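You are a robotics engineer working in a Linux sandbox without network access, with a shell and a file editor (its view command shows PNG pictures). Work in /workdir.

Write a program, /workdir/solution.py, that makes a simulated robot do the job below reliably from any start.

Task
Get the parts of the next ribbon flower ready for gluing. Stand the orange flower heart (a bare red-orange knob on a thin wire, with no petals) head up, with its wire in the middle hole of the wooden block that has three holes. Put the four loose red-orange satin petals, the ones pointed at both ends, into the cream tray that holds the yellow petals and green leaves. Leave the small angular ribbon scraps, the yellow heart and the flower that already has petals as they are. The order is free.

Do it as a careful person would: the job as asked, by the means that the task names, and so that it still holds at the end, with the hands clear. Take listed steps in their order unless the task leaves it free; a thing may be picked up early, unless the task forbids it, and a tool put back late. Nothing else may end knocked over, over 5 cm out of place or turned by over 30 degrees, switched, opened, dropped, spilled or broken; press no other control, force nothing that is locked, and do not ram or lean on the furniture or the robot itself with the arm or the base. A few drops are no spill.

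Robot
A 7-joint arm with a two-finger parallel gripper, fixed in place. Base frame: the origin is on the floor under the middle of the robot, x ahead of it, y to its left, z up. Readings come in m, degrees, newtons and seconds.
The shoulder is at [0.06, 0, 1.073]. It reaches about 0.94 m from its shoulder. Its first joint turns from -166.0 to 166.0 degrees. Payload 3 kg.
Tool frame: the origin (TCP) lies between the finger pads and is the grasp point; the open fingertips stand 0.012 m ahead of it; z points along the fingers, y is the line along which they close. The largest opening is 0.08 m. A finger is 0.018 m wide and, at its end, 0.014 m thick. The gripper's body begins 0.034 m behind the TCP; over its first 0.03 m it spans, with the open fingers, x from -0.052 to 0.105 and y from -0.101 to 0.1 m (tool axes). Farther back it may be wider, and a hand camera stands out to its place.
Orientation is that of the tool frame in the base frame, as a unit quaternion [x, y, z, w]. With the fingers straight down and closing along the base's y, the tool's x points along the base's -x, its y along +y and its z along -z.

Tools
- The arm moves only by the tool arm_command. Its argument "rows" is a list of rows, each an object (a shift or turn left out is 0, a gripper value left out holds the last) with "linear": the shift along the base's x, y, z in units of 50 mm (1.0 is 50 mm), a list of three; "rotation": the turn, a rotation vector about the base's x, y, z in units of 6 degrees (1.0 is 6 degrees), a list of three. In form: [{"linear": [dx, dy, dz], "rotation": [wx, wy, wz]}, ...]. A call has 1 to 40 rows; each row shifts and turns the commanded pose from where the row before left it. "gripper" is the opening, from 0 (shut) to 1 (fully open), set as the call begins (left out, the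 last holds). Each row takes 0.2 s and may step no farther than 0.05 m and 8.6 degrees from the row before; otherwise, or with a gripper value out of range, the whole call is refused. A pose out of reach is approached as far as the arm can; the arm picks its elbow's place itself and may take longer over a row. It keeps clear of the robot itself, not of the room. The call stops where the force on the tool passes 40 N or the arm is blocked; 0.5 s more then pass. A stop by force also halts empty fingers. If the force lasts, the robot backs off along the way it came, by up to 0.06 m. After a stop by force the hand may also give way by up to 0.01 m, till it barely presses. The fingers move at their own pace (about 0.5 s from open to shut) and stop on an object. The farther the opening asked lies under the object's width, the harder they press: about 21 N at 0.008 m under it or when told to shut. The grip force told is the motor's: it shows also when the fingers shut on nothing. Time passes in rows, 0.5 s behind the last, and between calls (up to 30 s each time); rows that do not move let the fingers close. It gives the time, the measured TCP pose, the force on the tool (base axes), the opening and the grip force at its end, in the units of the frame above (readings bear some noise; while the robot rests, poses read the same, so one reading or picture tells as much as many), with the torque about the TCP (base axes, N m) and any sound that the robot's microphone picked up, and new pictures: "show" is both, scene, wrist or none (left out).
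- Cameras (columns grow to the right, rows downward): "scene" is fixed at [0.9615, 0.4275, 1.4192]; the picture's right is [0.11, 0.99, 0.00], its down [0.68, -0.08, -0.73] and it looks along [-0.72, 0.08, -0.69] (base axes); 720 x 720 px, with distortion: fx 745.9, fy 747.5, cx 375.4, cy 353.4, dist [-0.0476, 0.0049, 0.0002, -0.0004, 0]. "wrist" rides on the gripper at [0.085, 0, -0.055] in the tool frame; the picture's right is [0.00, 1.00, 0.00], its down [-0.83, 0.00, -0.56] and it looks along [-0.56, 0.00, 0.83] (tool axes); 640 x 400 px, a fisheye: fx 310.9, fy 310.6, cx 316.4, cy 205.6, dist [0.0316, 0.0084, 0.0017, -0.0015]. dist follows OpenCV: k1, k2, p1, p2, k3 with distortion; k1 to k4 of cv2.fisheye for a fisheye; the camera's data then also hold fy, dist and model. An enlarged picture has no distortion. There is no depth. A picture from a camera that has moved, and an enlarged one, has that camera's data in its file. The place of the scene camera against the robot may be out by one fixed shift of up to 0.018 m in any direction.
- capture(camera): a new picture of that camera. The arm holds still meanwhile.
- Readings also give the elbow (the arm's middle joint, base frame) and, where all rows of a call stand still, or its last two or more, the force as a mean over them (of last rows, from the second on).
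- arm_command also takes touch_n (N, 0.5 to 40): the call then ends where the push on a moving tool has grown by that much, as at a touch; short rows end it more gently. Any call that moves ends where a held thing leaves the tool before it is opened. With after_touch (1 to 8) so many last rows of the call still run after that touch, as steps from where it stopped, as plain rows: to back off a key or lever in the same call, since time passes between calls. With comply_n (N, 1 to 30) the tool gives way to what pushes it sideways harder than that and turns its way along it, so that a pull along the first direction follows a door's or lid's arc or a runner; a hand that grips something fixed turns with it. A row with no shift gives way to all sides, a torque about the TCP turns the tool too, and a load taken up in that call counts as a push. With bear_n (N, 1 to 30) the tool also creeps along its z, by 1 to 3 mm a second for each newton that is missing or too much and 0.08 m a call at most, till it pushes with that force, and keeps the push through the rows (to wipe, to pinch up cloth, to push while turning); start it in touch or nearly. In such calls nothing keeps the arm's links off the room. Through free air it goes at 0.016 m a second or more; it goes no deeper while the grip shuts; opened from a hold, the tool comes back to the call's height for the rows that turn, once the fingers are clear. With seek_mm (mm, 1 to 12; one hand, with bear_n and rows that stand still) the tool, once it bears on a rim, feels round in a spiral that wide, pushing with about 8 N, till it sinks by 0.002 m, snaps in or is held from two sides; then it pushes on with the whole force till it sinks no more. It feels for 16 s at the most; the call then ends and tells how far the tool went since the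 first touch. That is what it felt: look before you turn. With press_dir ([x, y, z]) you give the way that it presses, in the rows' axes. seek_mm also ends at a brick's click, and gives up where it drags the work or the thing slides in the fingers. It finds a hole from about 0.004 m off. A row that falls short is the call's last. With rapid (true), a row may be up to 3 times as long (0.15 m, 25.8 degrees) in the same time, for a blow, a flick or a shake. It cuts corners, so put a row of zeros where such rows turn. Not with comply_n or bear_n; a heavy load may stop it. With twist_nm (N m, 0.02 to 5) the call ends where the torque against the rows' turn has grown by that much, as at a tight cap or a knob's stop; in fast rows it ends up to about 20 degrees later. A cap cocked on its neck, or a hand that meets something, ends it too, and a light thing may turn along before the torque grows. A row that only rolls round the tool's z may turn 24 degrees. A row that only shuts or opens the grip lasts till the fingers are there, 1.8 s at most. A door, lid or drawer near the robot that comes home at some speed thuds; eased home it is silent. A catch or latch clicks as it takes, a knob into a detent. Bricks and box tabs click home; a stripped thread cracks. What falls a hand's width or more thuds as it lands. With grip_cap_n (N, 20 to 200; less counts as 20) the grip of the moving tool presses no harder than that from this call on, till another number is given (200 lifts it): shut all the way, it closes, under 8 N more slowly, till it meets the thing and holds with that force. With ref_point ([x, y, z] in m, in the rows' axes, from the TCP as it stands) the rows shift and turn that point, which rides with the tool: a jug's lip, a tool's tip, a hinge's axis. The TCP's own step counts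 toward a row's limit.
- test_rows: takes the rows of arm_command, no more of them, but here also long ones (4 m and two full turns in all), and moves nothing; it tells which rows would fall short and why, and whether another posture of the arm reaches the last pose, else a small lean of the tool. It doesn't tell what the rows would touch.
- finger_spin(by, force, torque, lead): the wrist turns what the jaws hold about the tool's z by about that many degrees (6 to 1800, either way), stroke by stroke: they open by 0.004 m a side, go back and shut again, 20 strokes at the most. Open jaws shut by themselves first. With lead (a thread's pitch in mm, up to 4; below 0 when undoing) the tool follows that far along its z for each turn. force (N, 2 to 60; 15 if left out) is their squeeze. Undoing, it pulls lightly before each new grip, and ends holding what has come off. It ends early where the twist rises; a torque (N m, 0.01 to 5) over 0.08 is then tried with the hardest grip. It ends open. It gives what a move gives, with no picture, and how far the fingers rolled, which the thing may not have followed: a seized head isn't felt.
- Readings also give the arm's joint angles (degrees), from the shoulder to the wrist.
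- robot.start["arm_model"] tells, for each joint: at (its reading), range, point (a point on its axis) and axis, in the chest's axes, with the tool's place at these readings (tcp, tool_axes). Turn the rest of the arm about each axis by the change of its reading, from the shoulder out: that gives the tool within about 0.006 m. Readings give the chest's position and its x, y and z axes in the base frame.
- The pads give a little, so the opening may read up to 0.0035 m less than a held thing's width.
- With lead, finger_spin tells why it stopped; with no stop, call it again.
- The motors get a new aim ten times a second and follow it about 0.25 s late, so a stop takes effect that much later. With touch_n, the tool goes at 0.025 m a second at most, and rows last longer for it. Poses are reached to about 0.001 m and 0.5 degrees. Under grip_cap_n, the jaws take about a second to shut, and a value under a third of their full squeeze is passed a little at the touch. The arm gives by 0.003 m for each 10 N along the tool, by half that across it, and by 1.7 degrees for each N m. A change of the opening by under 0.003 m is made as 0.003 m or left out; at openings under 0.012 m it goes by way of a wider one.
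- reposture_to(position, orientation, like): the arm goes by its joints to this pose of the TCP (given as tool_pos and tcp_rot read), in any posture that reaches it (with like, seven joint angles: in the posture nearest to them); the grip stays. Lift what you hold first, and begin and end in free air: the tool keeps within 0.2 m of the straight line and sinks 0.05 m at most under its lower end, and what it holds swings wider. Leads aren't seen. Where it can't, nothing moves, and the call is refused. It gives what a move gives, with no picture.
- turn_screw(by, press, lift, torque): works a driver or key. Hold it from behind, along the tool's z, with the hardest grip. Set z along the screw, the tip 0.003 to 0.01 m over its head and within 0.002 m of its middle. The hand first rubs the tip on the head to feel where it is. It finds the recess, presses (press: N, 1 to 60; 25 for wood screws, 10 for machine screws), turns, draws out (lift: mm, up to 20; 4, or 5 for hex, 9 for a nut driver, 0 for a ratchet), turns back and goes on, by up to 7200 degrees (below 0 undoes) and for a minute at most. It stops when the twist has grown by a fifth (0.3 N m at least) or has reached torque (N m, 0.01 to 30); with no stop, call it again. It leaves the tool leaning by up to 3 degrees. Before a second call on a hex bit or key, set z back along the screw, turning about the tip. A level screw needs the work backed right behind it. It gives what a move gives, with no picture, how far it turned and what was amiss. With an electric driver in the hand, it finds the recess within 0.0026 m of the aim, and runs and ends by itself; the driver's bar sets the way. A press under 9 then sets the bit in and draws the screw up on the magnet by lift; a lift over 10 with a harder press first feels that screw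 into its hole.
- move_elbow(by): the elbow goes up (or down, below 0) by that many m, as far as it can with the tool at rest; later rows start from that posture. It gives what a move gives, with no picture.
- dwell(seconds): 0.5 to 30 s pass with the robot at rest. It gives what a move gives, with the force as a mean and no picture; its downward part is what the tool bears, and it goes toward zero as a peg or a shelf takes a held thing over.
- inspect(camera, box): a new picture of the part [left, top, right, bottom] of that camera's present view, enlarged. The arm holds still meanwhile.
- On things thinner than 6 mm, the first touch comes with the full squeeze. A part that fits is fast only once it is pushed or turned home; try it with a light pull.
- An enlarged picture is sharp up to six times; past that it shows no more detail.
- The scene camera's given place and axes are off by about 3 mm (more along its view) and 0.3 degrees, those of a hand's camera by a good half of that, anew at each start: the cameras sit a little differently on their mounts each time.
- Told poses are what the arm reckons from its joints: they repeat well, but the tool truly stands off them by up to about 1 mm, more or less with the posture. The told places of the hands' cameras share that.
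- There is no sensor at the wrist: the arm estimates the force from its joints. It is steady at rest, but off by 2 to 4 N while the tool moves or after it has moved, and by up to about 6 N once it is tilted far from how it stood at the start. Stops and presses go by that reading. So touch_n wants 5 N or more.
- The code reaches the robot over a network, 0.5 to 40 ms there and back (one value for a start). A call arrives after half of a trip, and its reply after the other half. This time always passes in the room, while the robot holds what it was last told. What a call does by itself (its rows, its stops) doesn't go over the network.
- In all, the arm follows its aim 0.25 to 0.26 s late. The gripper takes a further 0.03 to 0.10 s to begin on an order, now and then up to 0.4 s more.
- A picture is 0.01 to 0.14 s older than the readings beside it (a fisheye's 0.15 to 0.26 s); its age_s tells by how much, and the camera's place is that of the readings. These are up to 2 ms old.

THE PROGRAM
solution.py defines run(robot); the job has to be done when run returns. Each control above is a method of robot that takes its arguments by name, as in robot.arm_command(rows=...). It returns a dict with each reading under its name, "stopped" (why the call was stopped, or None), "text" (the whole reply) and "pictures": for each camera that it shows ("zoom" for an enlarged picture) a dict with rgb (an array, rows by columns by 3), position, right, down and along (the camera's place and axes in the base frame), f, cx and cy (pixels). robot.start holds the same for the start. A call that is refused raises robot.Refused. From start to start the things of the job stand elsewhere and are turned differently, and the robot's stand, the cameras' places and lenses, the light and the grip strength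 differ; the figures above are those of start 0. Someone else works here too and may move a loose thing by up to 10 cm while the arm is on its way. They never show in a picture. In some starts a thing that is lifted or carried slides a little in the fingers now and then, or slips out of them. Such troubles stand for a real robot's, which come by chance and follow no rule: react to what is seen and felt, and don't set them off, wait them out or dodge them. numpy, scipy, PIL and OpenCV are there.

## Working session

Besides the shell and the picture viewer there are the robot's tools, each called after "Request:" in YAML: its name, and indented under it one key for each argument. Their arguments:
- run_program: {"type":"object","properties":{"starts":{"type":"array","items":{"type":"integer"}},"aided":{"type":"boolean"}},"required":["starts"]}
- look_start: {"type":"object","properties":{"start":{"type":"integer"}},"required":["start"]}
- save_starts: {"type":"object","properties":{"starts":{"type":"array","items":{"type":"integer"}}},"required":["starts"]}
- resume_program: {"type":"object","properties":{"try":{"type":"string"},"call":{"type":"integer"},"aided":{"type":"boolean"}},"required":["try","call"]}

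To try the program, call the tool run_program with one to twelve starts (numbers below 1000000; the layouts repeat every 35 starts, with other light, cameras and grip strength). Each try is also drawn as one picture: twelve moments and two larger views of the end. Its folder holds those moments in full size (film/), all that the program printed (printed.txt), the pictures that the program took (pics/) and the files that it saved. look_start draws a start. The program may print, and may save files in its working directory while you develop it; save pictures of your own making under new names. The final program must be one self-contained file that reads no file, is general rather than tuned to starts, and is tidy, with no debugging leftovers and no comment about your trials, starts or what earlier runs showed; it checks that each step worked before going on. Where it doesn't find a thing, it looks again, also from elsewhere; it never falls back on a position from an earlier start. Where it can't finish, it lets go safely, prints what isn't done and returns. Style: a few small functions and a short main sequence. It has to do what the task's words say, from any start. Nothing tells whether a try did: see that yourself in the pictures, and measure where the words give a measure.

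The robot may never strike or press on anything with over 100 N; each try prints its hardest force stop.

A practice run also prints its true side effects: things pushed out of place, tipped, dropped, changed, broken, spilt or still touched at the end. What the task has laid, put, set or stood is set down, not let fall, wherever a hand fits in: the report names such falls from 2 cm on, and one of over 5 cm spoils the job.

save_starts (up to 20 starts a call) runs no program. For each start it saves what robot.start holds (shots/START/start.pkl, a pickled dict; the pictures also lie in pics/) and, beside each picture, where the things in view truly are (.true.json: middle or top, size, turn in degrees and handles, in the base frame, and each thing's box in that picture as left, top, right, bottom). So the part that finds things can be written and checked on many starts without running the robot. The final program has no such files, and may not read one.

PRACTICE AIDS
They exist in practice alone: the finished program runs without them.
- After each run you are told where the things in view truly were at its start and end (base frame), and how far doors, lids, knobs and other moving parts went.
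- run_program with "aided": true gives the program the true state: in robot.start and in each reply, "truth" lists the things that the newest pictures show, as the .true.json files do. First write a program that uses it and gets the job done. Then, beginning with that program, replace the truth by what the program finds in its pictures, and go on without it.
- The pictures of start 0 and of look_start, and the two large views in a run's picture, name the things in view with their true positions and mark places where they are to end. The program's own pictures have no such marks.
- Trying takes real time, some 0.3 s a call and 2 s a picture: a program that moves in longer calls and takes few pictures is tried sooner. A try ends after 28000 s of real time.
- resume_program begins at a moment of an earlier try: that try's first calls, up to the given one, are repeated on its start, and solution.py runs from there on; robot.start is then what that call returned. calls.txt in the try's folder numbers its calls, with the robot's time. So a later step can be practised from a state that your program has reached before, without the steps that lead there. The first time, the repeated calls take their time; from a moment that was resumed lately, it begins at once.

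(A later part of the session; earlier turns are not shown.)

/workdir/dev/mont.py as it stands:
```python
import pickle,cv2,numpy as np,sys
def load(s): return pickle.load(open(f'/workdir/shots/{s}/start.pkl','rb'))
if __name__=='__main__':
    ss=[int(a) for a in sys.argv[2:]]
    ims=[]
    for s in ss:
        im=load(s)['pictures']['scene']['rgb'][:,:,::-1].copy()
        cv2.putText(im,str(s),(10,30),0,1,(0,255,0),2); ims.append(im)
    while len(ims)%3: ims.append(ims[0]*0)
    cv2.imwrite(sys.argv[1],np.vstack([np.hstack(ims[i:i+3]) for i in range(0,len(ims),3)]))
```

View /workdir/dev/m1.png

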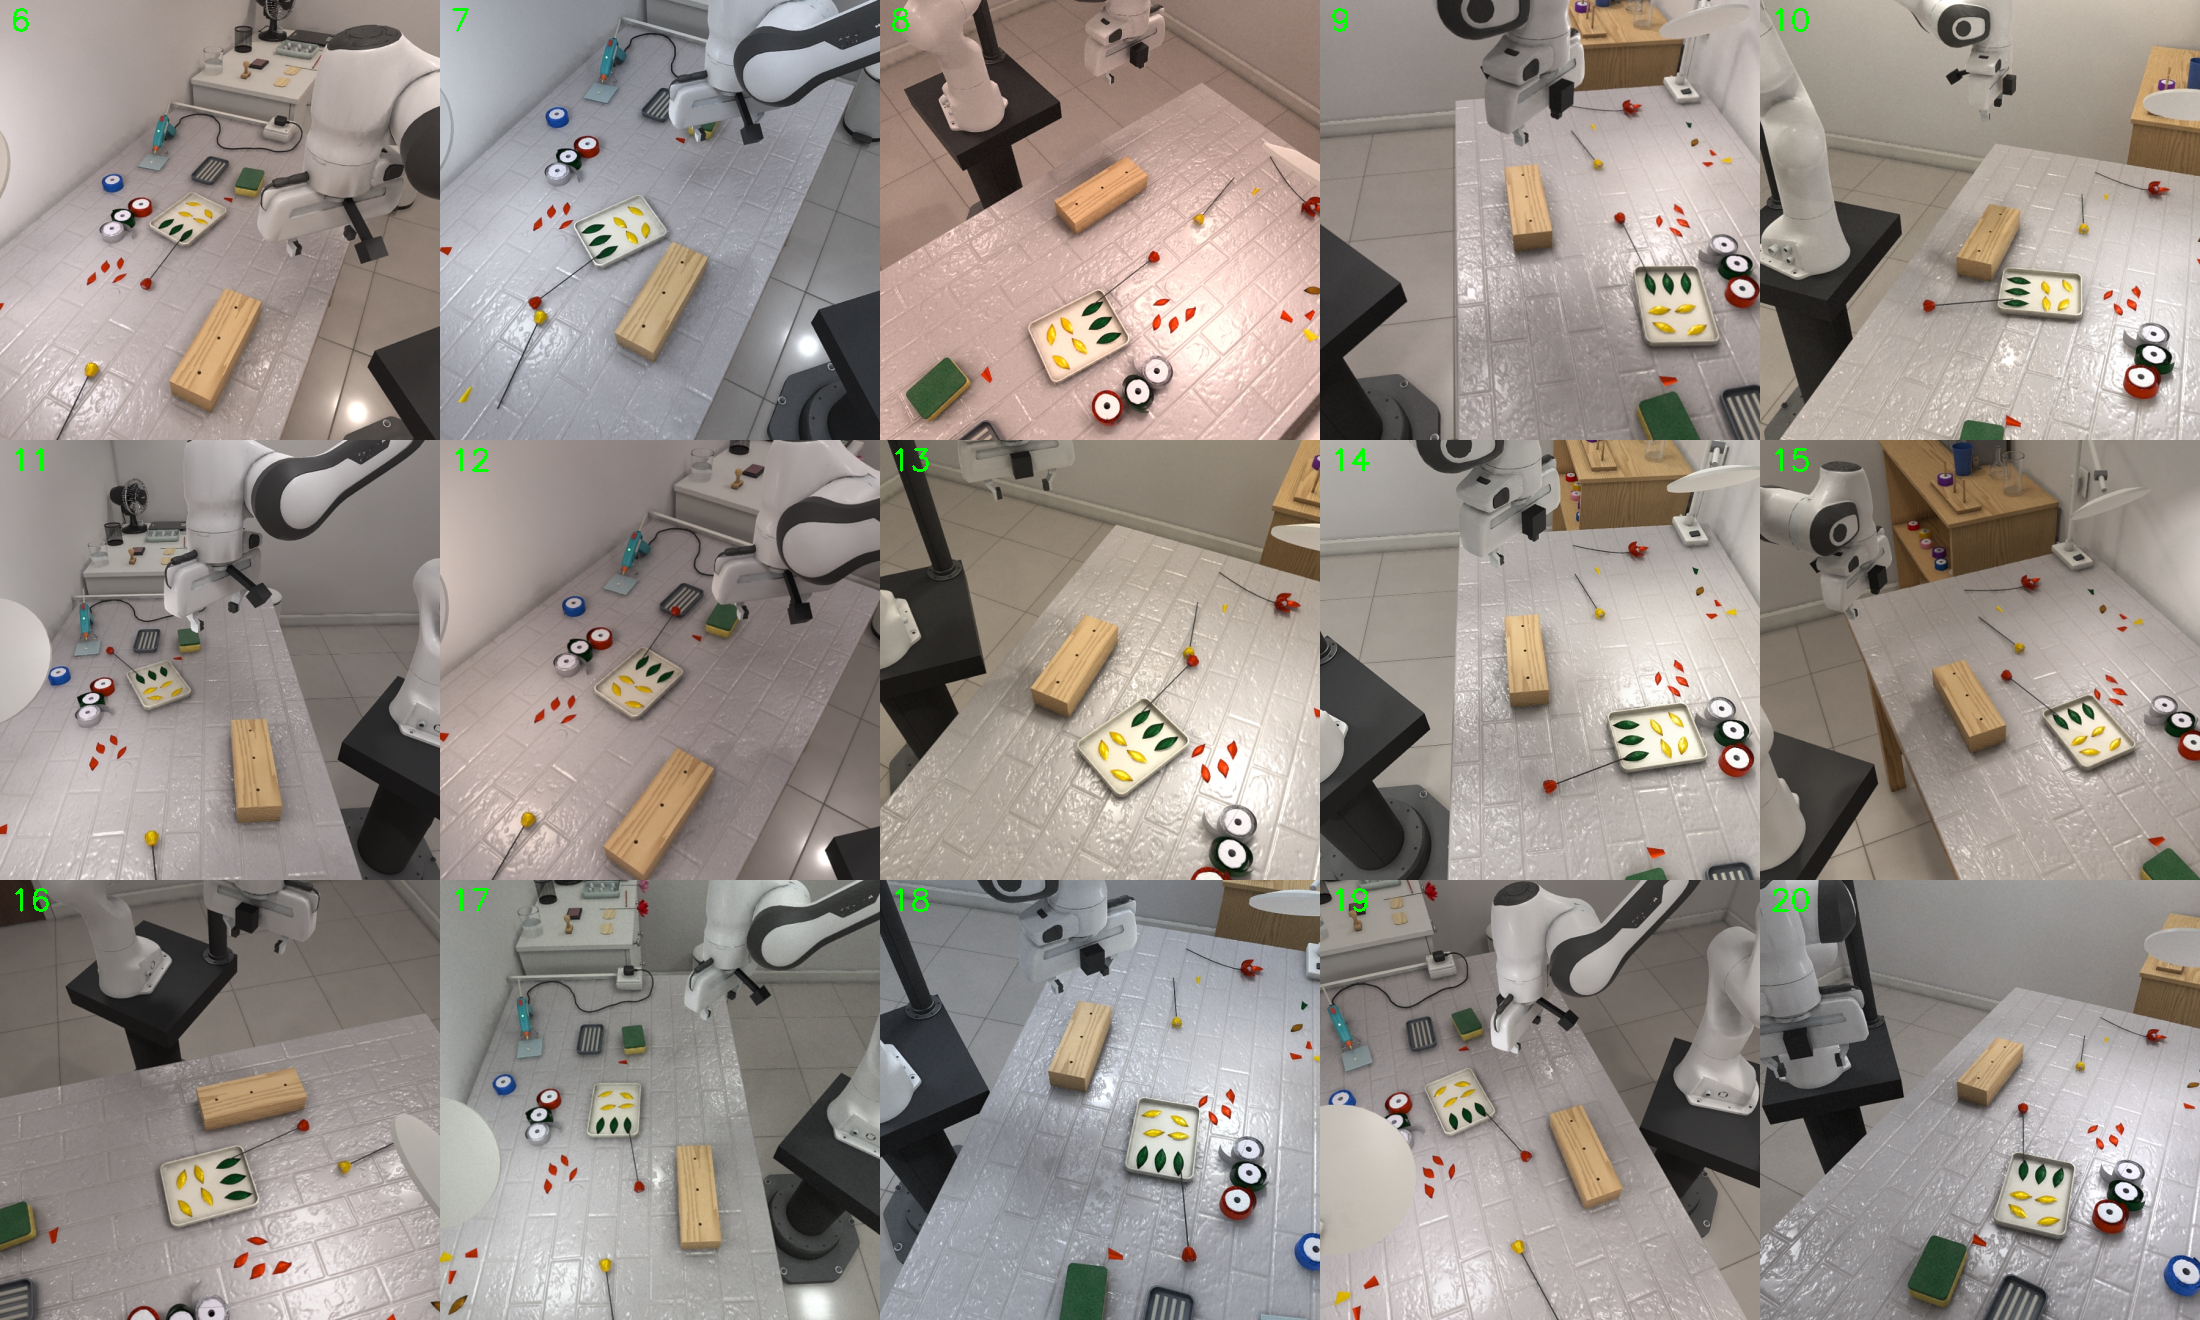

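View /workdir/dev/m2.png

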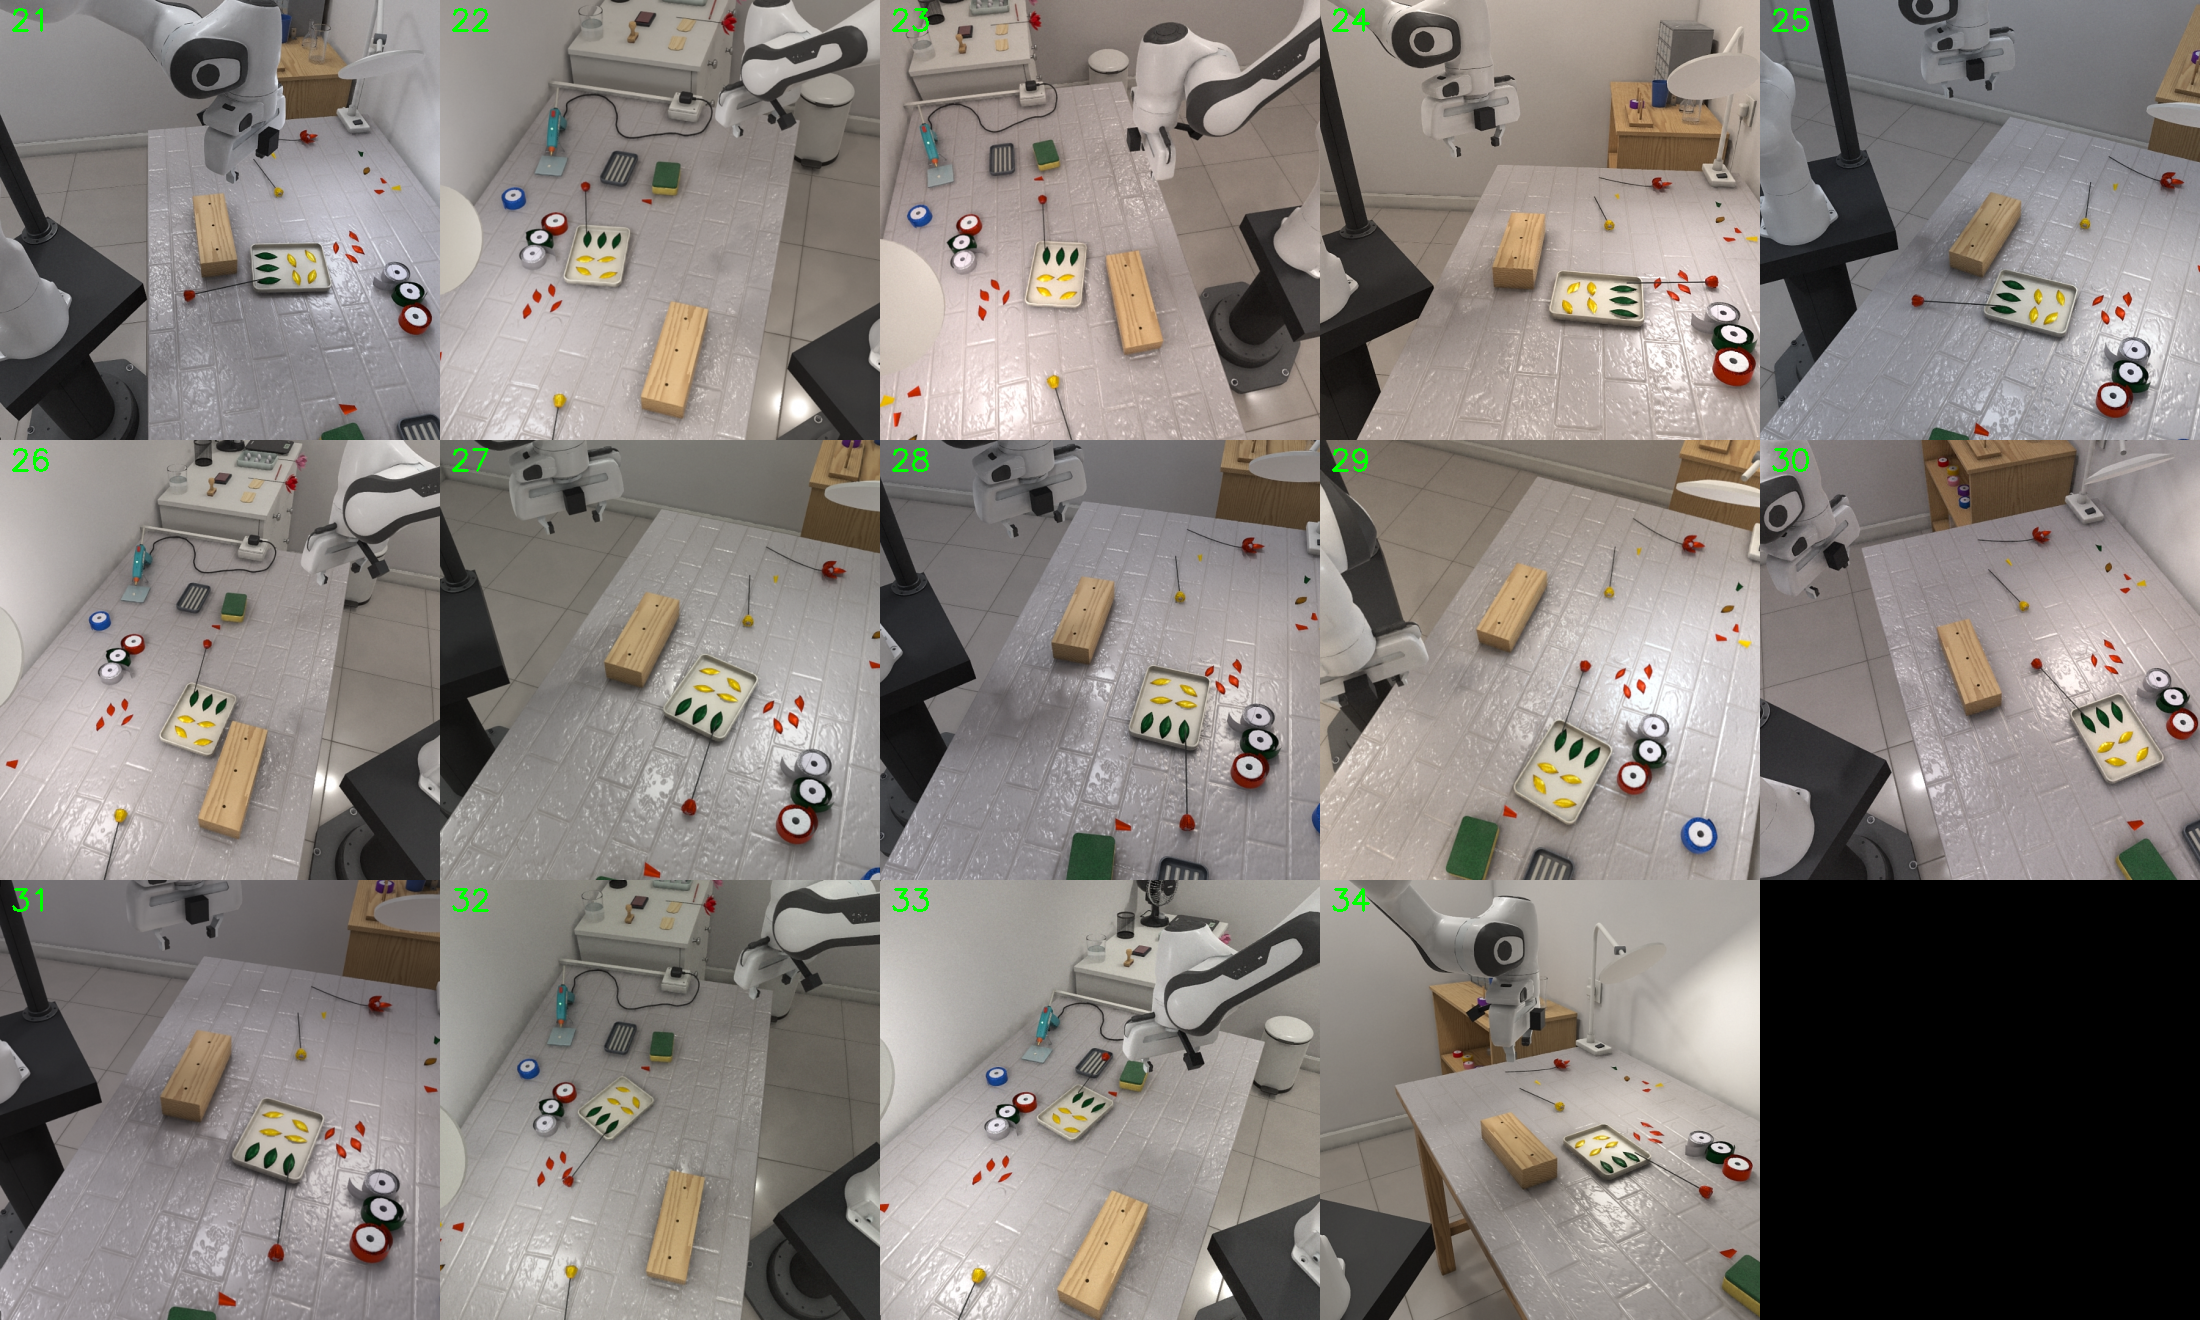

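```bash
cd /workdir; cat > dev/tab.py <<'E'
import json,numpy as np
from mont import load
names=set()
for s in range(35):
    d=load(s); T=json.load(open(f'/workdir/shots/{s}/pics/000_scene.true.json'))['things']
    g=lambda n:[t for t in T if t['name']==n]
    names|={t['name'] for t in T}
    h=g('flower heart'); st=g('flower stand'); tr=g('petal tray')
    P=np.array([t['centre'] for t in g('ribbon petal') if t['centre'][2]<0.7635])
    print(s,'tool',np.round(d['tool_pos'],2),'cam',d['pictures']['scene']['position'].round(2),'H',[(t['centre'],t['yaw'],t['tilt'],t['foot_top_z']) for t in h],'S',[(t['centre'],t['yaw']) for t in st],'T',[(t.get('top',t.get('centre')),t['yaw']) for t in tr][:1],'P',len(P),P.mean(0).round(3) if len(P) else '')
print(names)
E
cd dev; python3 tab.py; python3 -c "
import json
for t in json.load(open('/workdir/shots/1/pics/000_scene.true.json'))['things']:
    if t['name']!='ribbon petal': print(t)"
```

```text
0 tool [0.04 0.38 1.01] cam [0.96 0.43 1.42] H [([0.56, 0.479, 0.775], 77.0, 92, [0.757, 0.793])] S [([0.219, 0.474, 0.785], 45.0)] T [([0.411, 0.513, 0.764], 56.0)] P 4 [0.497 0.646 0.762]
1 tool [0.1  0.41 1.01] cam [ 0.56 -0.11  1.46] H [([0.572, 0.509, 0.775], 78.0, 92, [0.757, 0.793])] S [([0.255, 0.509, 0.785], 45.0)] T [([0.422, 0.54, 0.764], 57.0)] P 4 [0.532 0.681 0.762]
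2 tool [-0.    0.4   0.99] cam [ 0.74 -0.08  1.45] H [([0.613, 0.456, 0.775], 68.0, 92, [0.757, 0.793])] S [([0.219, 0.474, 0.785], 45.0)] T [([0.47, 0.51, 0.764], 48.0)] P 4 [0.497 0.646 0.762]
3 tool [0.38 0.01 1.08] cam [0.99 0.08 1.55] H [([0.627, 0.157, 0.775], -5.0, 92, [0.757, 0.793])] S [] T [([0.638, 0.309, 0.764], -26.0)] P 4 [0.532 0.54  0.762]
4 tool [0.42 0.22 1.02] cam [0.03 0.6  1.59] H [([0.426, 0.367, 0.775], -100.0, 92, [0.757, 0.793])] S [] T [([0.577, 0.342, 0.764], -121.0)] P 4 [0.497 0.576 0.762]
5 tool [0.03 0.45 1.02] cam [1.04 0.05 1.33] H [([0.613, 0.228, 0.775], -7.0, 92, [0.757, 0.793]), ([0.225, 0.717, 0.766], 45.0, 87, [0.747, 0.786])] S [([0.254, 0.439, 0.785], 45.0)] T [([0.63, 0.38, 0.764], -28.0)] P 4 [0.532 0.611 0.762]
6 tool [0.21 0.36 1.05] cam [-0.14  0.63  1.46] H [([0.516, 0.551, 0.775], -126.0, 92, [0.757, 0.793])] S [([0.255, 0.509, 0.785], 45.0)] T [([0.641, 0.462, 0.764], -147.0)] P 4 [0.532 0.681 0.762]
7 tool [0.42 0.34 1.03] cam [-0.12  0.61  1.56] H [([0.361, 0.676, 0.775], -146.0, 92, [0.757, 0.793])] S [([0.255, 0.509, 0.785], 45.0)] T [([0.449, 0.551, 0.764], -166.0)] P 4 [0.532 0.681 0.762]
8 tool [0.42 0.25 0.99] cam [ 1.01 -0.29  1.58] H [([0.742, -0.015, 0.775], -170.0, 92, [0.757, 0.793]), ([0.716, 0.298, 0.766], 0.0, 87, [0.747, 0.786])] S [([0.54, 0.08, 0.785], 0.0)] T [([0.772, -0.165, 0.764], 170.0)] P 4 [0.858 0.005 0.762]
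9 tool [0.35 0.44 1.07] cam [ 0.75 -0.06  1.49] H [([0.497, 0.555, 0.775], -122.0, 92, [0.757, 0.793])] S [([0.254, 0.509, 0.785], 45.0)] T [([0.628, 0.475, 0.764], -143.0)] P 4 [0.532 0.682 0.762]
10 tool [0.38 0.3  1.03] cam [ 0.77 -0.84  1.55] H [([0.462, -0.069, 0.775], -58.0, 92, [0.757, 0.793]), ([0.616, 0.348, 0.766], 0.0, 87, [0.747, 0.786])] S [([0.44, 0.13, 0.785], 0.0)] T [([0.591, 0.014, 0.764], -79.0)] P 4 [0.758 0.055 0.762]
11 tool [0.37 0.42 1.09] cam [-0.04  0.84  1.4 ] H [([0.782, 0.398, 0.775], 93.0, 92, [0.757, 0.793]), ([0.225, 0.716, 0.766], 45.0, 87, [0.747, 0.786])] S [([0.255, 0.438, 0.785], 45.0)] T [([0.629, 0.389, 0.764], 72.0)] P 4 [0.532 0.61  0.762]
12 tool [0.45 0.28 1.05] cam [-0.08  0.56  1.53] H [([0.704, 0.426, 0.781], 37.0, 86, [0.761, 0.802])] S [] T [([0.57, 0.5, 0.764], 40.0)] P 4 [0.532 0.682 0.762]
13 tool [0.08 0.37 1.06] cam [0.86 0.28 1.5 ] H [([0.394, 0.563, 0.775], -141.0, 92, [0.757, 0.793])] S [([0.29, 0.403, 0.785], 45.0)] T [([0.493, 0.448, 0.764], -160.0)] P 4 [0.568 0.575 0.762]
14 tool [0.26 0.43 1.09] cam [ 0.7  -0.04  1.54] H [([0.52, 0.313, 0.775], -22.0, 92, [0.757, 0.793]), ([0.225, 0.717, 0.766], 45.0, 87, [0.747, 0.786])] S [([0.254, 0.439, 0.785], 45.0)] T [([0.575, 0.456, 0.764], -42.0)] P 4 [0.532 0.611 0.762]
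15 tool [0.06 0.42 0.99] cam [ 0.64 -0.39  1.66] H [([0.404, 0.49, 0.775], -112.0, 92, [0.757, 0.793]), ([0.26, 0.681, 0.766], 45.0, 87, [0.747, 0.786])] S [([0.29, 0.403, 0.785], 45.0)] T [([0.547, 0.435, 0.764], -132.0)] P 4 [0.568 0.575 0.762]
16 tool [0.12 0.43 1.07] cam [0.72 0.73 1.55] H [([0.319, 0.59, 0.775], -113.0, 92, [0.757, 0.793])] S [([0.255, 0.509, 0.785], 45.0)] T [([0.46, 0.531, 0.764], -134.0)] P 4 [0.532 0.681 0.762]
17 tool [0.41 0.21 1.05] cam [0.03 0.75 1.55] H [([0.396, 0.499, 0.775], -116.0, 92, [0.757, 0.793])] S [] T [([0.535, 0.435, 0.764], -136.0)] P 4 [0.497 0.646 0.762]
18 tool [0.25 0.41 1.04] cam [0.83 0.14 1.57] H [([0.613, 0.413, 0.775], 69.0, 92, [0.757, 0.793])] S [([0.184, 0.438, 0.785], 45.0)] T [([0.469, 0.467, 0.764], 48.0)] P 4 [0.461 0.611 0.762]
19 tool [0.44 0.26 0.98] cam [0.15 0.75 1.53] H [([0.446, 0.39, 0.775], -104.0, 92, [0.757, 0.793])] S [([0.254, 0.368, 0.785], 45.0)] T [([0.595, 0.354, 0.764], -125.0)] P 4 [0.532 0.54  0.762]
20 tool [0.45 0.06 1.02] cam [1.06 0.15 1.41] H [([0.479, 0.433, 0.775], -103.0, 92, [0.757, 0.793])] S [] T [([0.628, 0.4, 0.764], -124.0)] P 4 [0.532 0.611 0.762]
21 tool [0.31 0.4  1.03] cam [ 0.63 -0.09  1.48] H [([0.334, 0.302, 0.775], -31.0, 92, [0.757, 0.793])] S [([0.219, 0.403, 0.785], 45.0)] T [([0.412, 0.434, 0.764], -52.0)] P 4 [0.497 0.575 0.762]
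22 tool [0.54 0.07 1.02] cam [-0.24  0.75  1.78] H [([0.732, 0.416, 0.775], 75.0, 92, [0.757, 0.793])] S [] T [([0.584, 0.453, 0.764], 55.0)] P 4 [0.532 0.611 0.762]
23 tool [ 0.46 -0.15  0.99] cam [0.66 0.4  1.55] H [([0.721, -0.178, 0.775], 7.0, 92, [0.757, 0.793])] S [([0.54, 0.08, 0.785], 0.0)] T [([0.7, -0.026, 0.764], -13.0)] P 4 [0.858 0.006 0.762]
24 tool [0.14 0.36 1.  ] cam [ 0.87 -0.04  1.31] H [([0.497, 0.564, 0.775], 153.0, 92, [0.757, 0.793]), ([0.189, 0.681, 0.766], 45.0, 87, [0.747, 0.786])] S [([0.219, 0.403, 0.785], 45.0)] T [([0.429, 0.427, 0.764], 132.0)] P 4 [0.497 0.575 0.762]
25 tool [0.12 0.43 1.06] cam [1.16 0.08 1.67] H [([0.454, 0.276, 0.775], -18.0, 92, [0.757, 0.793]), ([0.26, 0.681, 0.766], 45.0, 87, [0.747, 0.786])] S [([0.29, 0.403, 0.785], 45.0)] T [([0.5, 0.422, 0.764], -39.0)] P 4 [0.568 0.575 0.762]
26 tool [0.45 0.08 1.04] cam [-0.05  0.6   1.53] H [([0.563, 0.372, 0.775], 62.0, 92, [0.757, 0.793])] S [] T [([0.426, 0.441, 0.764], 42.0)] P 4 [0.532 0.61  0.762]
27 tool [0.12 0.43 1.01] cam [0.9  0.28 1.51] H [([0.565, 0.488, 0.775], 55.0, 92, [0.757, 0.793]), ([0.225, 0.787, 0.766], 45.0, 87, [0.747, 0.786])] S [([0.254, 0.509, 0.785], 45.0)] T [([0.438, 0.573, 0.764], 35.0)] P 4 [0.532 0.682 0.762]
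28 tool [0.18 0.4  1.03] cam [0.91 0.13 1.52] H [([0.639, 0.438, 0.775], 63.0, 92, [0.757, 0.793]), ([0.189, 0.752, 0.766], 45.0, 87, [0.747, 0.786])] S [([0.219, 0.474, 0.785], 45.0)] T [([0.502, 0.505, 0.764], 43.0)] P 4 [0.497 0.646 0.762]
29 tool [0.45 0.16 0.99] cam [0.86 0.28 1.59] H [([0.489, 0.506, 0.775], -123.0, 92, [0.757, 0.793])] S [] T [([0.619, 0.425, 0.764], -143.0)] P 4 [0.497 0.646 0.762]
30 tool [-0.04  0.41  1.  ] cam [ 0.51 -0.02  1.58] H [([0.425, 0.51, 0.775], -112.0, 92, [0.757, 0.793])] S [([0.219, 0.474, 0.785], 45.0)] T [([0.567, 0.454, 0.764], -133.0)] P 4 [0.497 0.646 0.762]
31 tool [0.24 0.42 1.06] cam [0.97 0.11 1.46] H [([0.639, 0.384, 0.775], 58.0, 92, [0.757, 0.793]), ([0.26, 0.681, 0.766], 45.0, 87, [0.747, 0.786])] S [([0.29, 0.403, 0.785], 45.0)] T [([0.508, 0.463, 0.764], 38.0)] P 4 [0.567 0.576 0.762]
32 tool [0.5  0.04 1.09] cam [0.05 0.59 1.59] H [([0.515, 0.526, 0.775], -144.0, 92, [0.757, 0.793])] S [] T [([0.607, 0.404, 0.764], -164.0)] P 4 [0.532 0.61  0.762]
33 tool [0.44 0.21 0.98] cam [-0.16  0.55  1.5 ] H [([0.701, 0.296, 0.779], 39.0, 88, [0.762, 0.796])] S [] T [([0.576, 0.384, 0.764], 33.0)] P 4 [0.461 0.611 0.762]
34 tool [0.25 0.49 1.  ] cam [ 0.53 -0.3   1.32] H [([0.585, 0.449, 0.775], 68.0, 92, [0.757, 0.793]), ([0.225, 0.716, 0.766], 45.0, 87, [0.747, 0.786])] S [([0.255, 0.438, 0.785], 45.0)] T [([0.443, 0.505, 0.764], 47.0)] P 4 [0.532 0.61  0.762]
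{'lamp head', 'ribbon offcut', 'ribbon leaf', 'ribbon petal', 'flower stand', 'sponge', 'petal tray', 'flower heart', 'glue stick tray', 'hot glue stick', 'centre flower stand hole'}
{'name': 'flower heart', 'centre': [0.572, 0.509, 0.775], 'size': [0.023, 0.023, 0.184], 'yaw': 78.0, 'tilt': 92, 'foot_top_z': [0.757, 0.793], 'box': [516, 447, 651, 537]}
{'name': 'centre flower stand hole', 'top': [0.255, 0.509, 0.772], 'size': [0.006, 0.006], 'yaw': 45.0}
{'name': 'petal tray', 'top': [0.422, 0.54, 0.764], 'size': [0.114, 0.154], 'yaw': 57.0}
{'name': 'flower stand', 'centre': [0.255, 0.509, 0.785], 'size': [0.08, 0.22, 0.05], 'yaw': 45.0, 'tilt': 0, 'foot_top_z': [0.76, 0.81], 'box': [284, 346, 402, 496]}
{'name': 'petal tray', 'centre': [0.422, 0.54, 0.768], 'size': [0.13, 0.17, 0.016], 'yaw': 57.0, 'tilt': 0, 'foot_top_z': [0.76, 0.776], 'box': [392, 386, 545, 505]}
{'name': 'ribbon leaf', 'centre': [0.445, 0.483, 0.766], 'corners': [[0.466, 0.465, 0.765], [0.423, 0.501, 0.765], [0.423, 0.501, 0.765], [0.466, 0.465, 0.765]], 'top_z': 0.768, 'own_corners': [[0.46, 0.479, 0.764], [0.438, 0.498, 0.765], [0.429, 0.487, 0.767], [0.451, 0.468, 0.765]], 'lies_open': 1.0, 'box': [458, 464, 484, 494]}
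{'name': 'ribbon leaf', 'centre': [0.463, 0.513, 0.766], 'corners': [[0.487, 0.497, 0.765], [0.44, 0.528, 0.764], [0.44, 0.528, 0.764], [0.487, 0.497, 0.765]], 'top_z': 0.768, 'own_corners': [[0.48, 0.511, 0.765], [0.455, 0.528, 0.765], [0.447, 0.515, 0.765], [0.471, 0.498, 0.765]], 'lies_open': 1.0, 'box': [477, 453, 506, 479]}
```

```bash
cd /workdir/dev; python3 -c "
import json
from mont import load
seen=set()
for s in range(35):
  for c in ('scene','wrist'):
    for t in json.load(open(f'/workdir/shots/{s}/pics/000_{c}.true.json'))['things']:
        if t['name']=='lamp head' or (t['name'] not in seen and t['name'] not in ('ribbon petal',)): print(s,t); seen.add(t['name'])
for s in range(35):
    d=load(s); print(s,d['tcp_rot'],d['joint angles'],d['chest position'], d['pictures']['wrist']['f'],d['pictures']['wrist']['rgb'].shape,d['pictures']['scene']['rgb'].shape,d['pictures']['scene']['model'])
"
```

```text
0 {'name': 'flower heart', 'centre': [0.56, 0.479, 0.775], 'size': [0.023, 0.023, 0.184], 'yaw': 77.0, 'tilt': 92, 'foot_top_z': [0.757, 0.793], 'box': [331, 478, 394, 644]}
0 {'name': 'petal tray', 'top': [0.411, 0.513, 0.764], 'size': [0.114, 0.154], 'yaw': 56.0}
0 {'name': 'flower stand', 'centre': [0.219, 0.474, 0.785], 'size': [0.08, 0.22, 0.05], 'yaw': 45.0, 'tilt': 0, 'foot_top_z': [0.76, 0.81], 'box': [254, 254, 412, 394]}
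1 {'name': 'centre flower stand hole', 'top': [0.255, 0.509, 0.772], 'size': [0.006, 0.006], 'yaw': 45.0}
1 {'name': 'ribbon leaf', 'centre': [0.445, 0.483, 0.766], 'corners': [[0.466, 0.465, 0.765], [0.423, 0.501, 0.765], [0.423, 0.501, 0.765], [0.466, 0.465, 0.765]], 'top_z': 0.768, 'own_corners': [[0.46, 0.479, 0.764], [0.438, 0.498, 0.765], [0.429, 0.487, 0.767], [0.451, 0.468, 0.765]], 'lies_open': 1.0, 'box': [458, 464, 484, 494]}
4 {'name': 'ribbon offcut', 'centre': [0.654, 0.232, 0.761], 'corners': [[0.666, 0.239, 0.761], [0.659, 0.243, 0.761], [0.635, 0.228, 0.762], [0.653, 0.218, 0.762]], 'top_z': 0.762, 'own_corners': [[0.635, 0.228, 0.762], [0.653, 0.218, 0.762], [0.666, 0.239, 0.761], [0.659, 0.243, 0.761]], 'lies_open': 1.0, 'box': [301, 282, 317, 290]}
9 {'name': 'lamp head', 'centre': [0.441, 0.848, 1.133], 'moves': 'turns', 'axis': [0.92, 0.39, 0.0], 'pivot': [0.403, 0.937, 1.146], 'now': 0.0, 'shut_open': [0.0, 55.0], 'box': [555, -19, 706, 65]}
9 {'name': 'lamp head', 'centre': [0.441, 0.848, 1.133], 'moves': 'turns', 'axis': [0.92, 0.39, 0.0], 'pivot': [0.403, 0.937, 1.146], 'now': 0.0, 'shut_open': [0.0, 55.0]}
10 {'name': 'lamp head', 'centre': [0.812, 0.237, 1.133], 'moves': 'turns', 'axis': [0.93, -0.38, 0.0], 'pivot': [0.848, 0.327, 1.146], 'now': 0.0, 'shut_open': [0.0, 55.0], 'box': [626, 122, 754, 198]}
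10 {'name': 'lamp head', 'centre': [0.812, 0.237, 1.133], 'moves': 'turns', 'axis': [0.93, -0.38, 0.0], 'pivot': [0.848, 0.327, 1.146], 'now': 0.0, 'shut_open': [0.0, 55.0]}
11 {'name': 'lamp head', 'centre': [0.442, 0.777, 1.133], 'moves': 'turns', 'axis': [0.92, 0.39, 0.0], 'pivot': [0.404, 0.866, 1.146], 'now': 0.0, 'shut_open': [0.0, 55.0], 'box': [-7, 258, 85, 468]}
11 {'name': 'lamp head', 'centre': [0.442, 0.777, 1.133], 'moves': 'turns', 'axis': [0.92, 0.39, 0.0], 'pivot': [0.404, 0.866, 1.146], 'now': 0.0, 'shut_open': [0.0, 55.0]}
12 {'name': 'sponge', 'centre': [0.725, 0.258, 0.776], 'corners': [[0.778, 0.255, 0.763], [0.707, 0.309, 0.763], [0.671, 0.261, 0.777], [0.742, 0.208, 0.789]], 'top_z': 0.792, 'box': [435, 265, 489, 324]}
14 {'name': 'lamp head', 'centre': [0.441, 0.777, 1.133], 'moves': 'turns', 'axis': [0.92, 0.39, 0.0], 'pivot': [0.403, 0.866, 1.146], 'now': 0.0, 'shut_open': [0.0, 55.0], 'box': [567, -1, 729, 88]}
14 {'name': 'lamp head', 'centre': [0.441, 0.777, 1.133], 'moves': 'turns', 'axis': [0.92, 0.39, 0.0], 'pivot': [0.403, 0.866, 1.146], 'now': 0.0, 'shut_open': [0.0, 55.0], 'box': [641, 335, 674, 407]}
22 {'name': 'hot glue stick', 'centre': [0.815, 0.257, 0.767], 'size': [0.007, 0.007, 0.1], 'yaw': 45.0, 'tilt': 90, 'foot_top_z': [0.763, 0.772], 'box': [295, 258, 317, 299]}
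22 {'name': 'glue stick tray', 'centre': [0.831, 0.273, 0.768], 'size': [0.125, 0.075, 0.016], 'yaw': -45.0, 'tilt': 0, 'foot_top_z': [0.76, 0.776], 'box': [262, 246, 324, 305]}
31 {'name': 'lamp head', 'centre': [0.477, 0.742, 1.133], 'moves': 'turns', 'axis': [0.92, 0.39, 0.0], 'pivot': [0.439, 0.831, 1.146], 'now': 0.0, 'shut_open': [0.0, 55.0], 'box': [611, -8, 752, 86]}
31 {'name': 'lamp head', 'centre': [0.477, 0.742, 1.133], 'moves': 'turns', 'axis': [0.92, 0.39, 0.0], 'pivot': [0.439, 0.831, 1.146], 'now': 0.0, 'shut_open': [0.0, 55.0]}
0 [-0.001, 1.0, 0.0, 0.001] [71.0, -26.0, 21.7, 152.7, 11.7, 52.2, 83.3] [-0.0001, -0.0, 1.0731] 310.9 (400, 640, 3) (720, 720, 3) radial
1 [0.0, 1.0, 0.0, 0.0] [73.8, -19.6, 10.8, 149.5, 4.7, 49.8, 81.0] [0.0001, -0.0001, 1.073] 310.9 (400, 640, 3) (720, 720, 3) radial
2 [0.0, 1.0, 0.0, 0.0] [57.7, -24.8, 42.0, 150.7, 21.4, 50.2, 82.9] [-0.0001, -0.0, 1.073] 310.9 (400, 640, 3) (720, 720, 3) radial
3 [-0.001, 1.0, 0.0, 0.0] [12.2, -43.8, -9.2, 156.6, -7.0, 67.0, 8.2] [0.0, 0.0002, 1.0729] 310.9 (400, 640, 3) (720, 720, 3) radial
4 [-0.001, 1.0, -0.001, 0.0] [30.5, -18.2, 0.2, 146.0, 0.0, 52.2, 30.6] [0.0, 0.0, 1.073] 310.9 (400, 640, 3) (720, 720, 3) radial
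5 [0.0, 1.0, 0.0, -0.001] [58.8, -15.3, 34.5, 141.3, 11.0, 52.0, 85.6] [0.0, -0.0001, 1.0729] 310.9 (400, 640, 3) (720, 720, 3) radial
6 [0.0, 1.0, 0.0, 0.0] [65.4, -26.8, 1.9, 148.4, 1.1, 58.4, 66.6] [-0.0001, -0.0001, 1.073] 310.9 (400, 640, 3) (720, 720, 3) radial
7 [0.001, 1.0, 0.0, 0.0] [43.3, -5.4, 0.3, 131.9, 0.1, 53.5, 43.6] [0.0001, 0.0, 1.073] 310.9 (400, 640, 3) (720, 720, 3) radial
8 [0.0, 1.0, 0.0, 0.0] [34.1, -12.5, 0.6, 146.2, 0.2, 46.4, 34.7] [0.0001, -0.0001, 1.073] 310.9 (400, 640, 3) (720, 720, 3) radial
9 [0.0, 1.0, 0.0, 0.0] [55.2, -3.9, 0.9, 123.1, 0.1, 60.9, 56.1] [-0.0002, 0.0, 1.0729] 310.9 (400, 640, 3) (720, 720, 3) radial
10 [0.0, 1.0, 0.0, 0.0] [43.0, -14.8, 0.2, 141.3, 0.1, 53.5, 43.2] [-0.0001, -0.0001, 1.0731] 310.9 (400, 640, 3) (720, 720, 3) radial
11 [0.001, 1.0, 0.0, 0.0] [53.0, -5.0, 0.7, 122.1, 0.1, 62.8, 53.8] [-0.0001, 0.0, 1.0729] 310.9 (400, 640, 3) (720, 720, 3) radial
12 [-0.002, 1.0, 0.0, 0.001] [35.3, -9.6, 0.8, 133.4, 0.1, 56.1, 35.9] [-0.0, -0.0001, 1.073] 310.9 (400, 640, 3) (720, 720, 3) radial
13 [0.001, 1.0, 0.0, 0.0] [73.9, -31.0, 12.6, 149.6, 7.4, 61.0, 81.2] [-0.0001, 0.0, 1.0729] 310.9 (400, 640, 3) (720, 720, 3) radial
14 [0.0, 1.0, 0.0, 0.0] [64.9, -13.7, 0.5, 131.7, 0.1, 62.1, 65.3] [0.0001, 0.0002, 1.0729] 310.9 (400, 640, 3) (720, 720, 3) radial
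15 [0.0, 1.0, 0.0, 0.0] [66.0, -16.2, 24.5, 148.7, 9.2, 46.6, 83.3] [-0.0, -0.0001, 1.0732] 310.9 (400, 640, 3) (720, 720, 3) radial
16 [0.0, 1.0, 0.0, 0.0] [75.4, -19.4, 6.9, 139.3, 2.6, 60.1, 80.6] [0.0001, -0.0, 1.0729] 310.9 (400, 640, 3) (720, 720, 3) radial
17 [-0.001, 1.0, 0.0, 0.001] [29.8, -24.4, 0.9, 146.6, 0.4, 57.6, 30.4] [0.0003, -0.0, 1.0731] 310.9 (400, 640, 3) (720, 720, 3) radial
18 [-0.001, 1.0, 0.0, 0.0] [62.4, -13.4, 2.4, 138.9, 0.7, 54.4, 64.3] [0.0001, 0.0001, 1.073] 310.9 (400, 640, 3) (720, 720, 3) radial
19 [0.001, 1.0, 0.0, 0.0] [34.2, -7.7, 0.0, 141.4, 0.0, 46.2, 34.3] [-0.0003, -0.0001, 1.0729] 310.9 (400, 640, 3) (720, 720, 3) radial
20 [0.0, 1.0, 0.0, 0.0] [8.0, -23.2, 0.4, 150.4, 0.2, 52.8, 8.2] [-0.0, -0.0001, 1.073] 310.9 (400, 640, 3) (720, 720, 3) radial
21 [0.0, 1.0, 0.0, 0.0] [57.9, -9.8, 0.6, 136.2, 0.1, 53.6, 58.3] [0.0001, -0.0001, 1.0731] 310.9 (400, 640, 3) (720, 720, 3) radial
22 [0.0, 1.0, 0.0, -0.001] [8.0, -7.6, 0.1, 134.8, 0.0, 52.8, 8.1] [0.0001, 0.0, 1.0732] 310.9 (400, 640, 3) (720, 720, 3) radial
23 [-0.002, 1.0, 0.0, -0.001] [8.2, -15.8, -29.0, 147.6, -10.5, 46.9, -12.8] [0.0, -0.0002, 1.0729] 310.9 (400, 640, 3) (720, 720, 3) radial
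24 [0.0, 1.0, 0.0, 0.0] [77.5, -26.3, 0.8, 155.9, 0.5, 50.4, 77.9] [-0.0001, -0.0001, 1.0729] 310.9 (400, 640, 3) (720, 720, 3) radial
25 [-0.001, 1.0, 0.0, 0.0] [76.7, -19.7, 4.7, 140.9, 1.8, 58.7, 80.1] [0.0001, 0.0001, 1.0729] 310.9 (400, 640, 3) (720, 720, 3) radial
26 [0.0, 1.0, 0.0, 0.0] [9.9, -23.7, 1.4, 148.3, 0.7, 55.4, 10.8] [0.0, 0.0, 1.0731] 310.9 (400, 640, 3) (720, 720, 3) radial
27 [-0.001, 1.0, 0.0, 0.0] [76.6, -15.1, 5.2, 144.6, 1.8, 50.4, 80.4] [0.0001, -0.0001, 1.0729] 310.9 (400, 640, 3) (720, 720, 3) radial
28 [0.0, 1.0, 0.0, 0.0] [69.4, -18.9, 3.8, 145.3, 1.6, 53.6, 72.1] [0.0001, -0.0, 1.0731] 310.9 (400, 640, 3) (720, 720, 3) radial
29 [-0.001, 1.0, 0.0, 0.0] [22.4, -14.6, 0.3, 148.2, 0.1, 46.4, 22.5] [0.0, 0.0002, 1.073] 310.9 (400, 640, 3) (720, 720, 3) radial
30 [-0.001, 1.0, 0.0, 0.0] [64.5, -21.2, 39.2, 147.1, 17.2, 50.9, 90.6] [0.0001, 0.0, 1.0731] 310.9 (400, 640, 3) (720, 720, 3) radial
31 [-0.001, 1.0, 0.0, 0.0] [66.2, -14.6, 0.8, 136.3, 0.2, 58.4, 66.8] [-0.0001, 0.0001, 1.0731] 310.9 (400, 640, 3) (720, 720, 3) radial
32 [0.001, 1.0, 0.0, 0.001] [5.3, -19.2, 0.4, 136.6, 0.1, 62.6, 5.7] [-0.0001, 0.0001, 1.0731] 310.9 (400, 640, 3) (720, 720, 3) radial
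33 [-0.001, 1.0, 0.0, 0.0] [28.7, -12.7, 0.0, 146.9, 0.0, 45.8, 28.7] [0.0, -0.0, 1.073] 310.9 (400, 640, 3) (720, 720, 3) radial
34 [0.0, 1.0, 0.0, 0.0] [67.6, 0.9, 1.0, 128.6, 0.0, 50.5, 68.6] [-0.0, 0.0, 1.0729] 310.9 (400, 640, 3) (720, 720, 3) radial
```

Request:
look_start:
  start: 8

```text
t: 0.0
tool_pos: [0.4173, 0.2476, 0.9872]
tcp_rot: [0.0, 1.0, 0.0, 0.0]
ft_force: [0.0, 0.0, 0.0]
wrist_torque: [0.0, 0.0, 0.0]
grip_width: 0.0799
grip_force: 0.1
joint angles: [34.1, -12.5, 0.6, 146.2, 0.2, 46.4, 34.7]
elbow: [0.069, 0.007, 1.3989]
chest position: [0.0001, -0.0001, 1.073]
chest axes: [[1.0, -0.0002, 0.0], [0.0002, 1.0, 0.0], [0.0, 0.0, 1.0]]
pictures: runs/003_start8/pics/000_scene.png, runs/003_start8/pics/000_wrist.png
```

```bash
cd /workdir; cat > dev/base.py <<'E'
import pickle
import cv2
import numpy as np
from scipy.spatial.transform import Rotation as Rot

UP = np.array([0.0, 0.0, 1.0])
def unit(v):
    v=np.asarray(v,float); return v/np.linalg.norm(v)
def frame(z, x):
    z=unit(z); x=unit(x-z*np.dot(x,z)); return np.column_stack([x,np.cross(z,x),z])
def down(yaw):
    return frame(-UP, np.array([np.cos(yaw),np.sin(yaw),0]))
def project(pic, pts):
    q=(np.asarray(pts,float)-pic['position'])@np.array([pic['right'],pic['down'],pic['along']]).T
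    x,y,z=q[...,0],q[...,1],q[...,2]
    k=pic.get('dist')
    if pic.get('model')=='fisheye':
        r=np.hypot(x,y)+1e-12; t=np.arctan2(r,z); t2=t*t
        s=t*(1+t2*(k[0]+t2*(k[1]+t2*(k[2]+t2*k[3]))))/r; u,v=x*s,y*s
    else:
        u,v=x/z,y/z
        if k is not None:
            r2=u*u+v*v; s=1+r2*(k[0]+r2*(k[1]+r2*k[4]))
            u,v=u*s+2*k[2]*u*v+k[3]*(r2+2*u*u), v*s+k[2]*(r2+2*v*v)+2*k[3]*u*v
    return np.stack([pic['cx']+pic['f']*u, pic['cy']+pic.get('fy',pic['f'])*v],-1)
class Arm:
    def __init__(s, robot):
        s.robot=robot; s.take(robot.start)
    def take(s, r):
        s.last=r; s.pos=np.array(r['tool_pos']); s.rot=Rot.from_quat(r['tcp_rot']).as_matrix(); return r
    def rows(s,pos,rot,step=0.03,turn=6):
        d=np.asarray(pos)-s.pos; w=Rot.from_matrix(rot@s.rot.T).as_rotvec(degrees=True)
        n=int(max(1,np.ceil(np.linalg.norm(d)/step),np.ceil(np.linalg.norm(w)/turn)))
        return [{'linear':list(d/n/0.05),'rotation':list(w/n/6)}]*n
    def move(s,pos,rot=None,step=0.03,turn=6,**kw):
        rot=s.rot if rot is None else rot
        rows=s.rows(pos,rot,step,turn)
        for i in range(0,len(rows),40):
            r=s.take(s.robot.arm_command(rows=rows[i:i+40],**kw))
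            if r['stopped']: break
        print('move',np.round(pos,4),'err mm',np.round((s.pos-pos)*1e3,1),'deg',round(float(np.degrees(Rot.from_matrix(rot@s.rot.T).magnitude())),2),r['stopped'],'F',r['ft_force'],'w',r['grip_width'],r['grip_force'],'J',r['joint angles'])
        return r
    def grip(s,w,**kw):
        r=s.take(s.robot.arm_command(rows=[{}]*3,gripper=w/0.08,**kw)); print('grip',w,r['grip_width'],r['grip_force'],r['ft_force'],r['tool_pos']); return r
    def pic(s,cam):
        r=s.take(s.robot.capture(camera=cam)); return r['pictures'][cam]
    def zoom(s,cam,pic,pt,half):
        u,v=project(pic,pt)
        H,W=pic['rgb'].shape[:2]
        u=min(max(u,half),W-half); v=min(max(v,half),H-half)
        r=s.robot.inspect(camera=cam,box=[int(u-half),int(v-half),int(u+half),int(v+half)])
        return r['pictures']['zoom']
E
cat > dev/e1.py <<'E'
def run(robot):
    a=Arm(robot)
    sc=robot.start['pictures']['scene']
    print([m for m in dir(robot) if not m.startswith('_')])
    z=a.zoom('scene',sc,[0.635,0.462,0.772],40)
    print({k:(v if k!='rgb' else v.shape) for k,v in z.items()})
    a.zoom('scene',sc,a.pos+[0,0,0.05],110)
    a.zoom('scene',sc,[0.219,0.474,0.81],50)
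    a.zoom('scene',sc,[0.497,0.646,0.76],60)
    R=down(np.radians(225))
    r=a.move([0.53,0.53,0.95],R,show='both')
    print(r['text'])
    w=r['pictures']['wrist']
    z=a.zoom('wrist',w,[0.635,0.462,0.772],40)
    print({k:(v if k!='rgb' else v.shape) for k,v in z.items()})
    a.zoom('wrist',w,[0.497,0.646,0.76],60)
    r=a.move([0.48,0.62,0.86],R,show='both',gripper=0.3)
    w=r['pictures']['wrist']
    a.zoom('wrist',w,[0.497,0.646,0.76],110)
    a.zoom('scene',r['pictures']['scene'],a.pos+[0,0,0.02],60)
    r=robot.inspect(camera='wrist',box=[0,0,640,400])
    z=r['pictures']['zoom']; print({k:(v if k!='rgb' else v.shape) for k,v in z.items()}); print(r['text'])
    r=a.move([0.48,0.62,0.95],R)
    r=a.move([0.48,0.62,0.95],R)
    r=a.move([0.19,0.45,0.95],R,show='both',gripper=0)
    a.zoom('wrist',r['pictures']['wrist'],[0.219,0.474,0.81],33)
    print(robot.test_rows(rows=[{'linear':[20,0,0]}]))
E
cat dev/base.py dev/e1.py > solution.py
```

```text
(no output)
```

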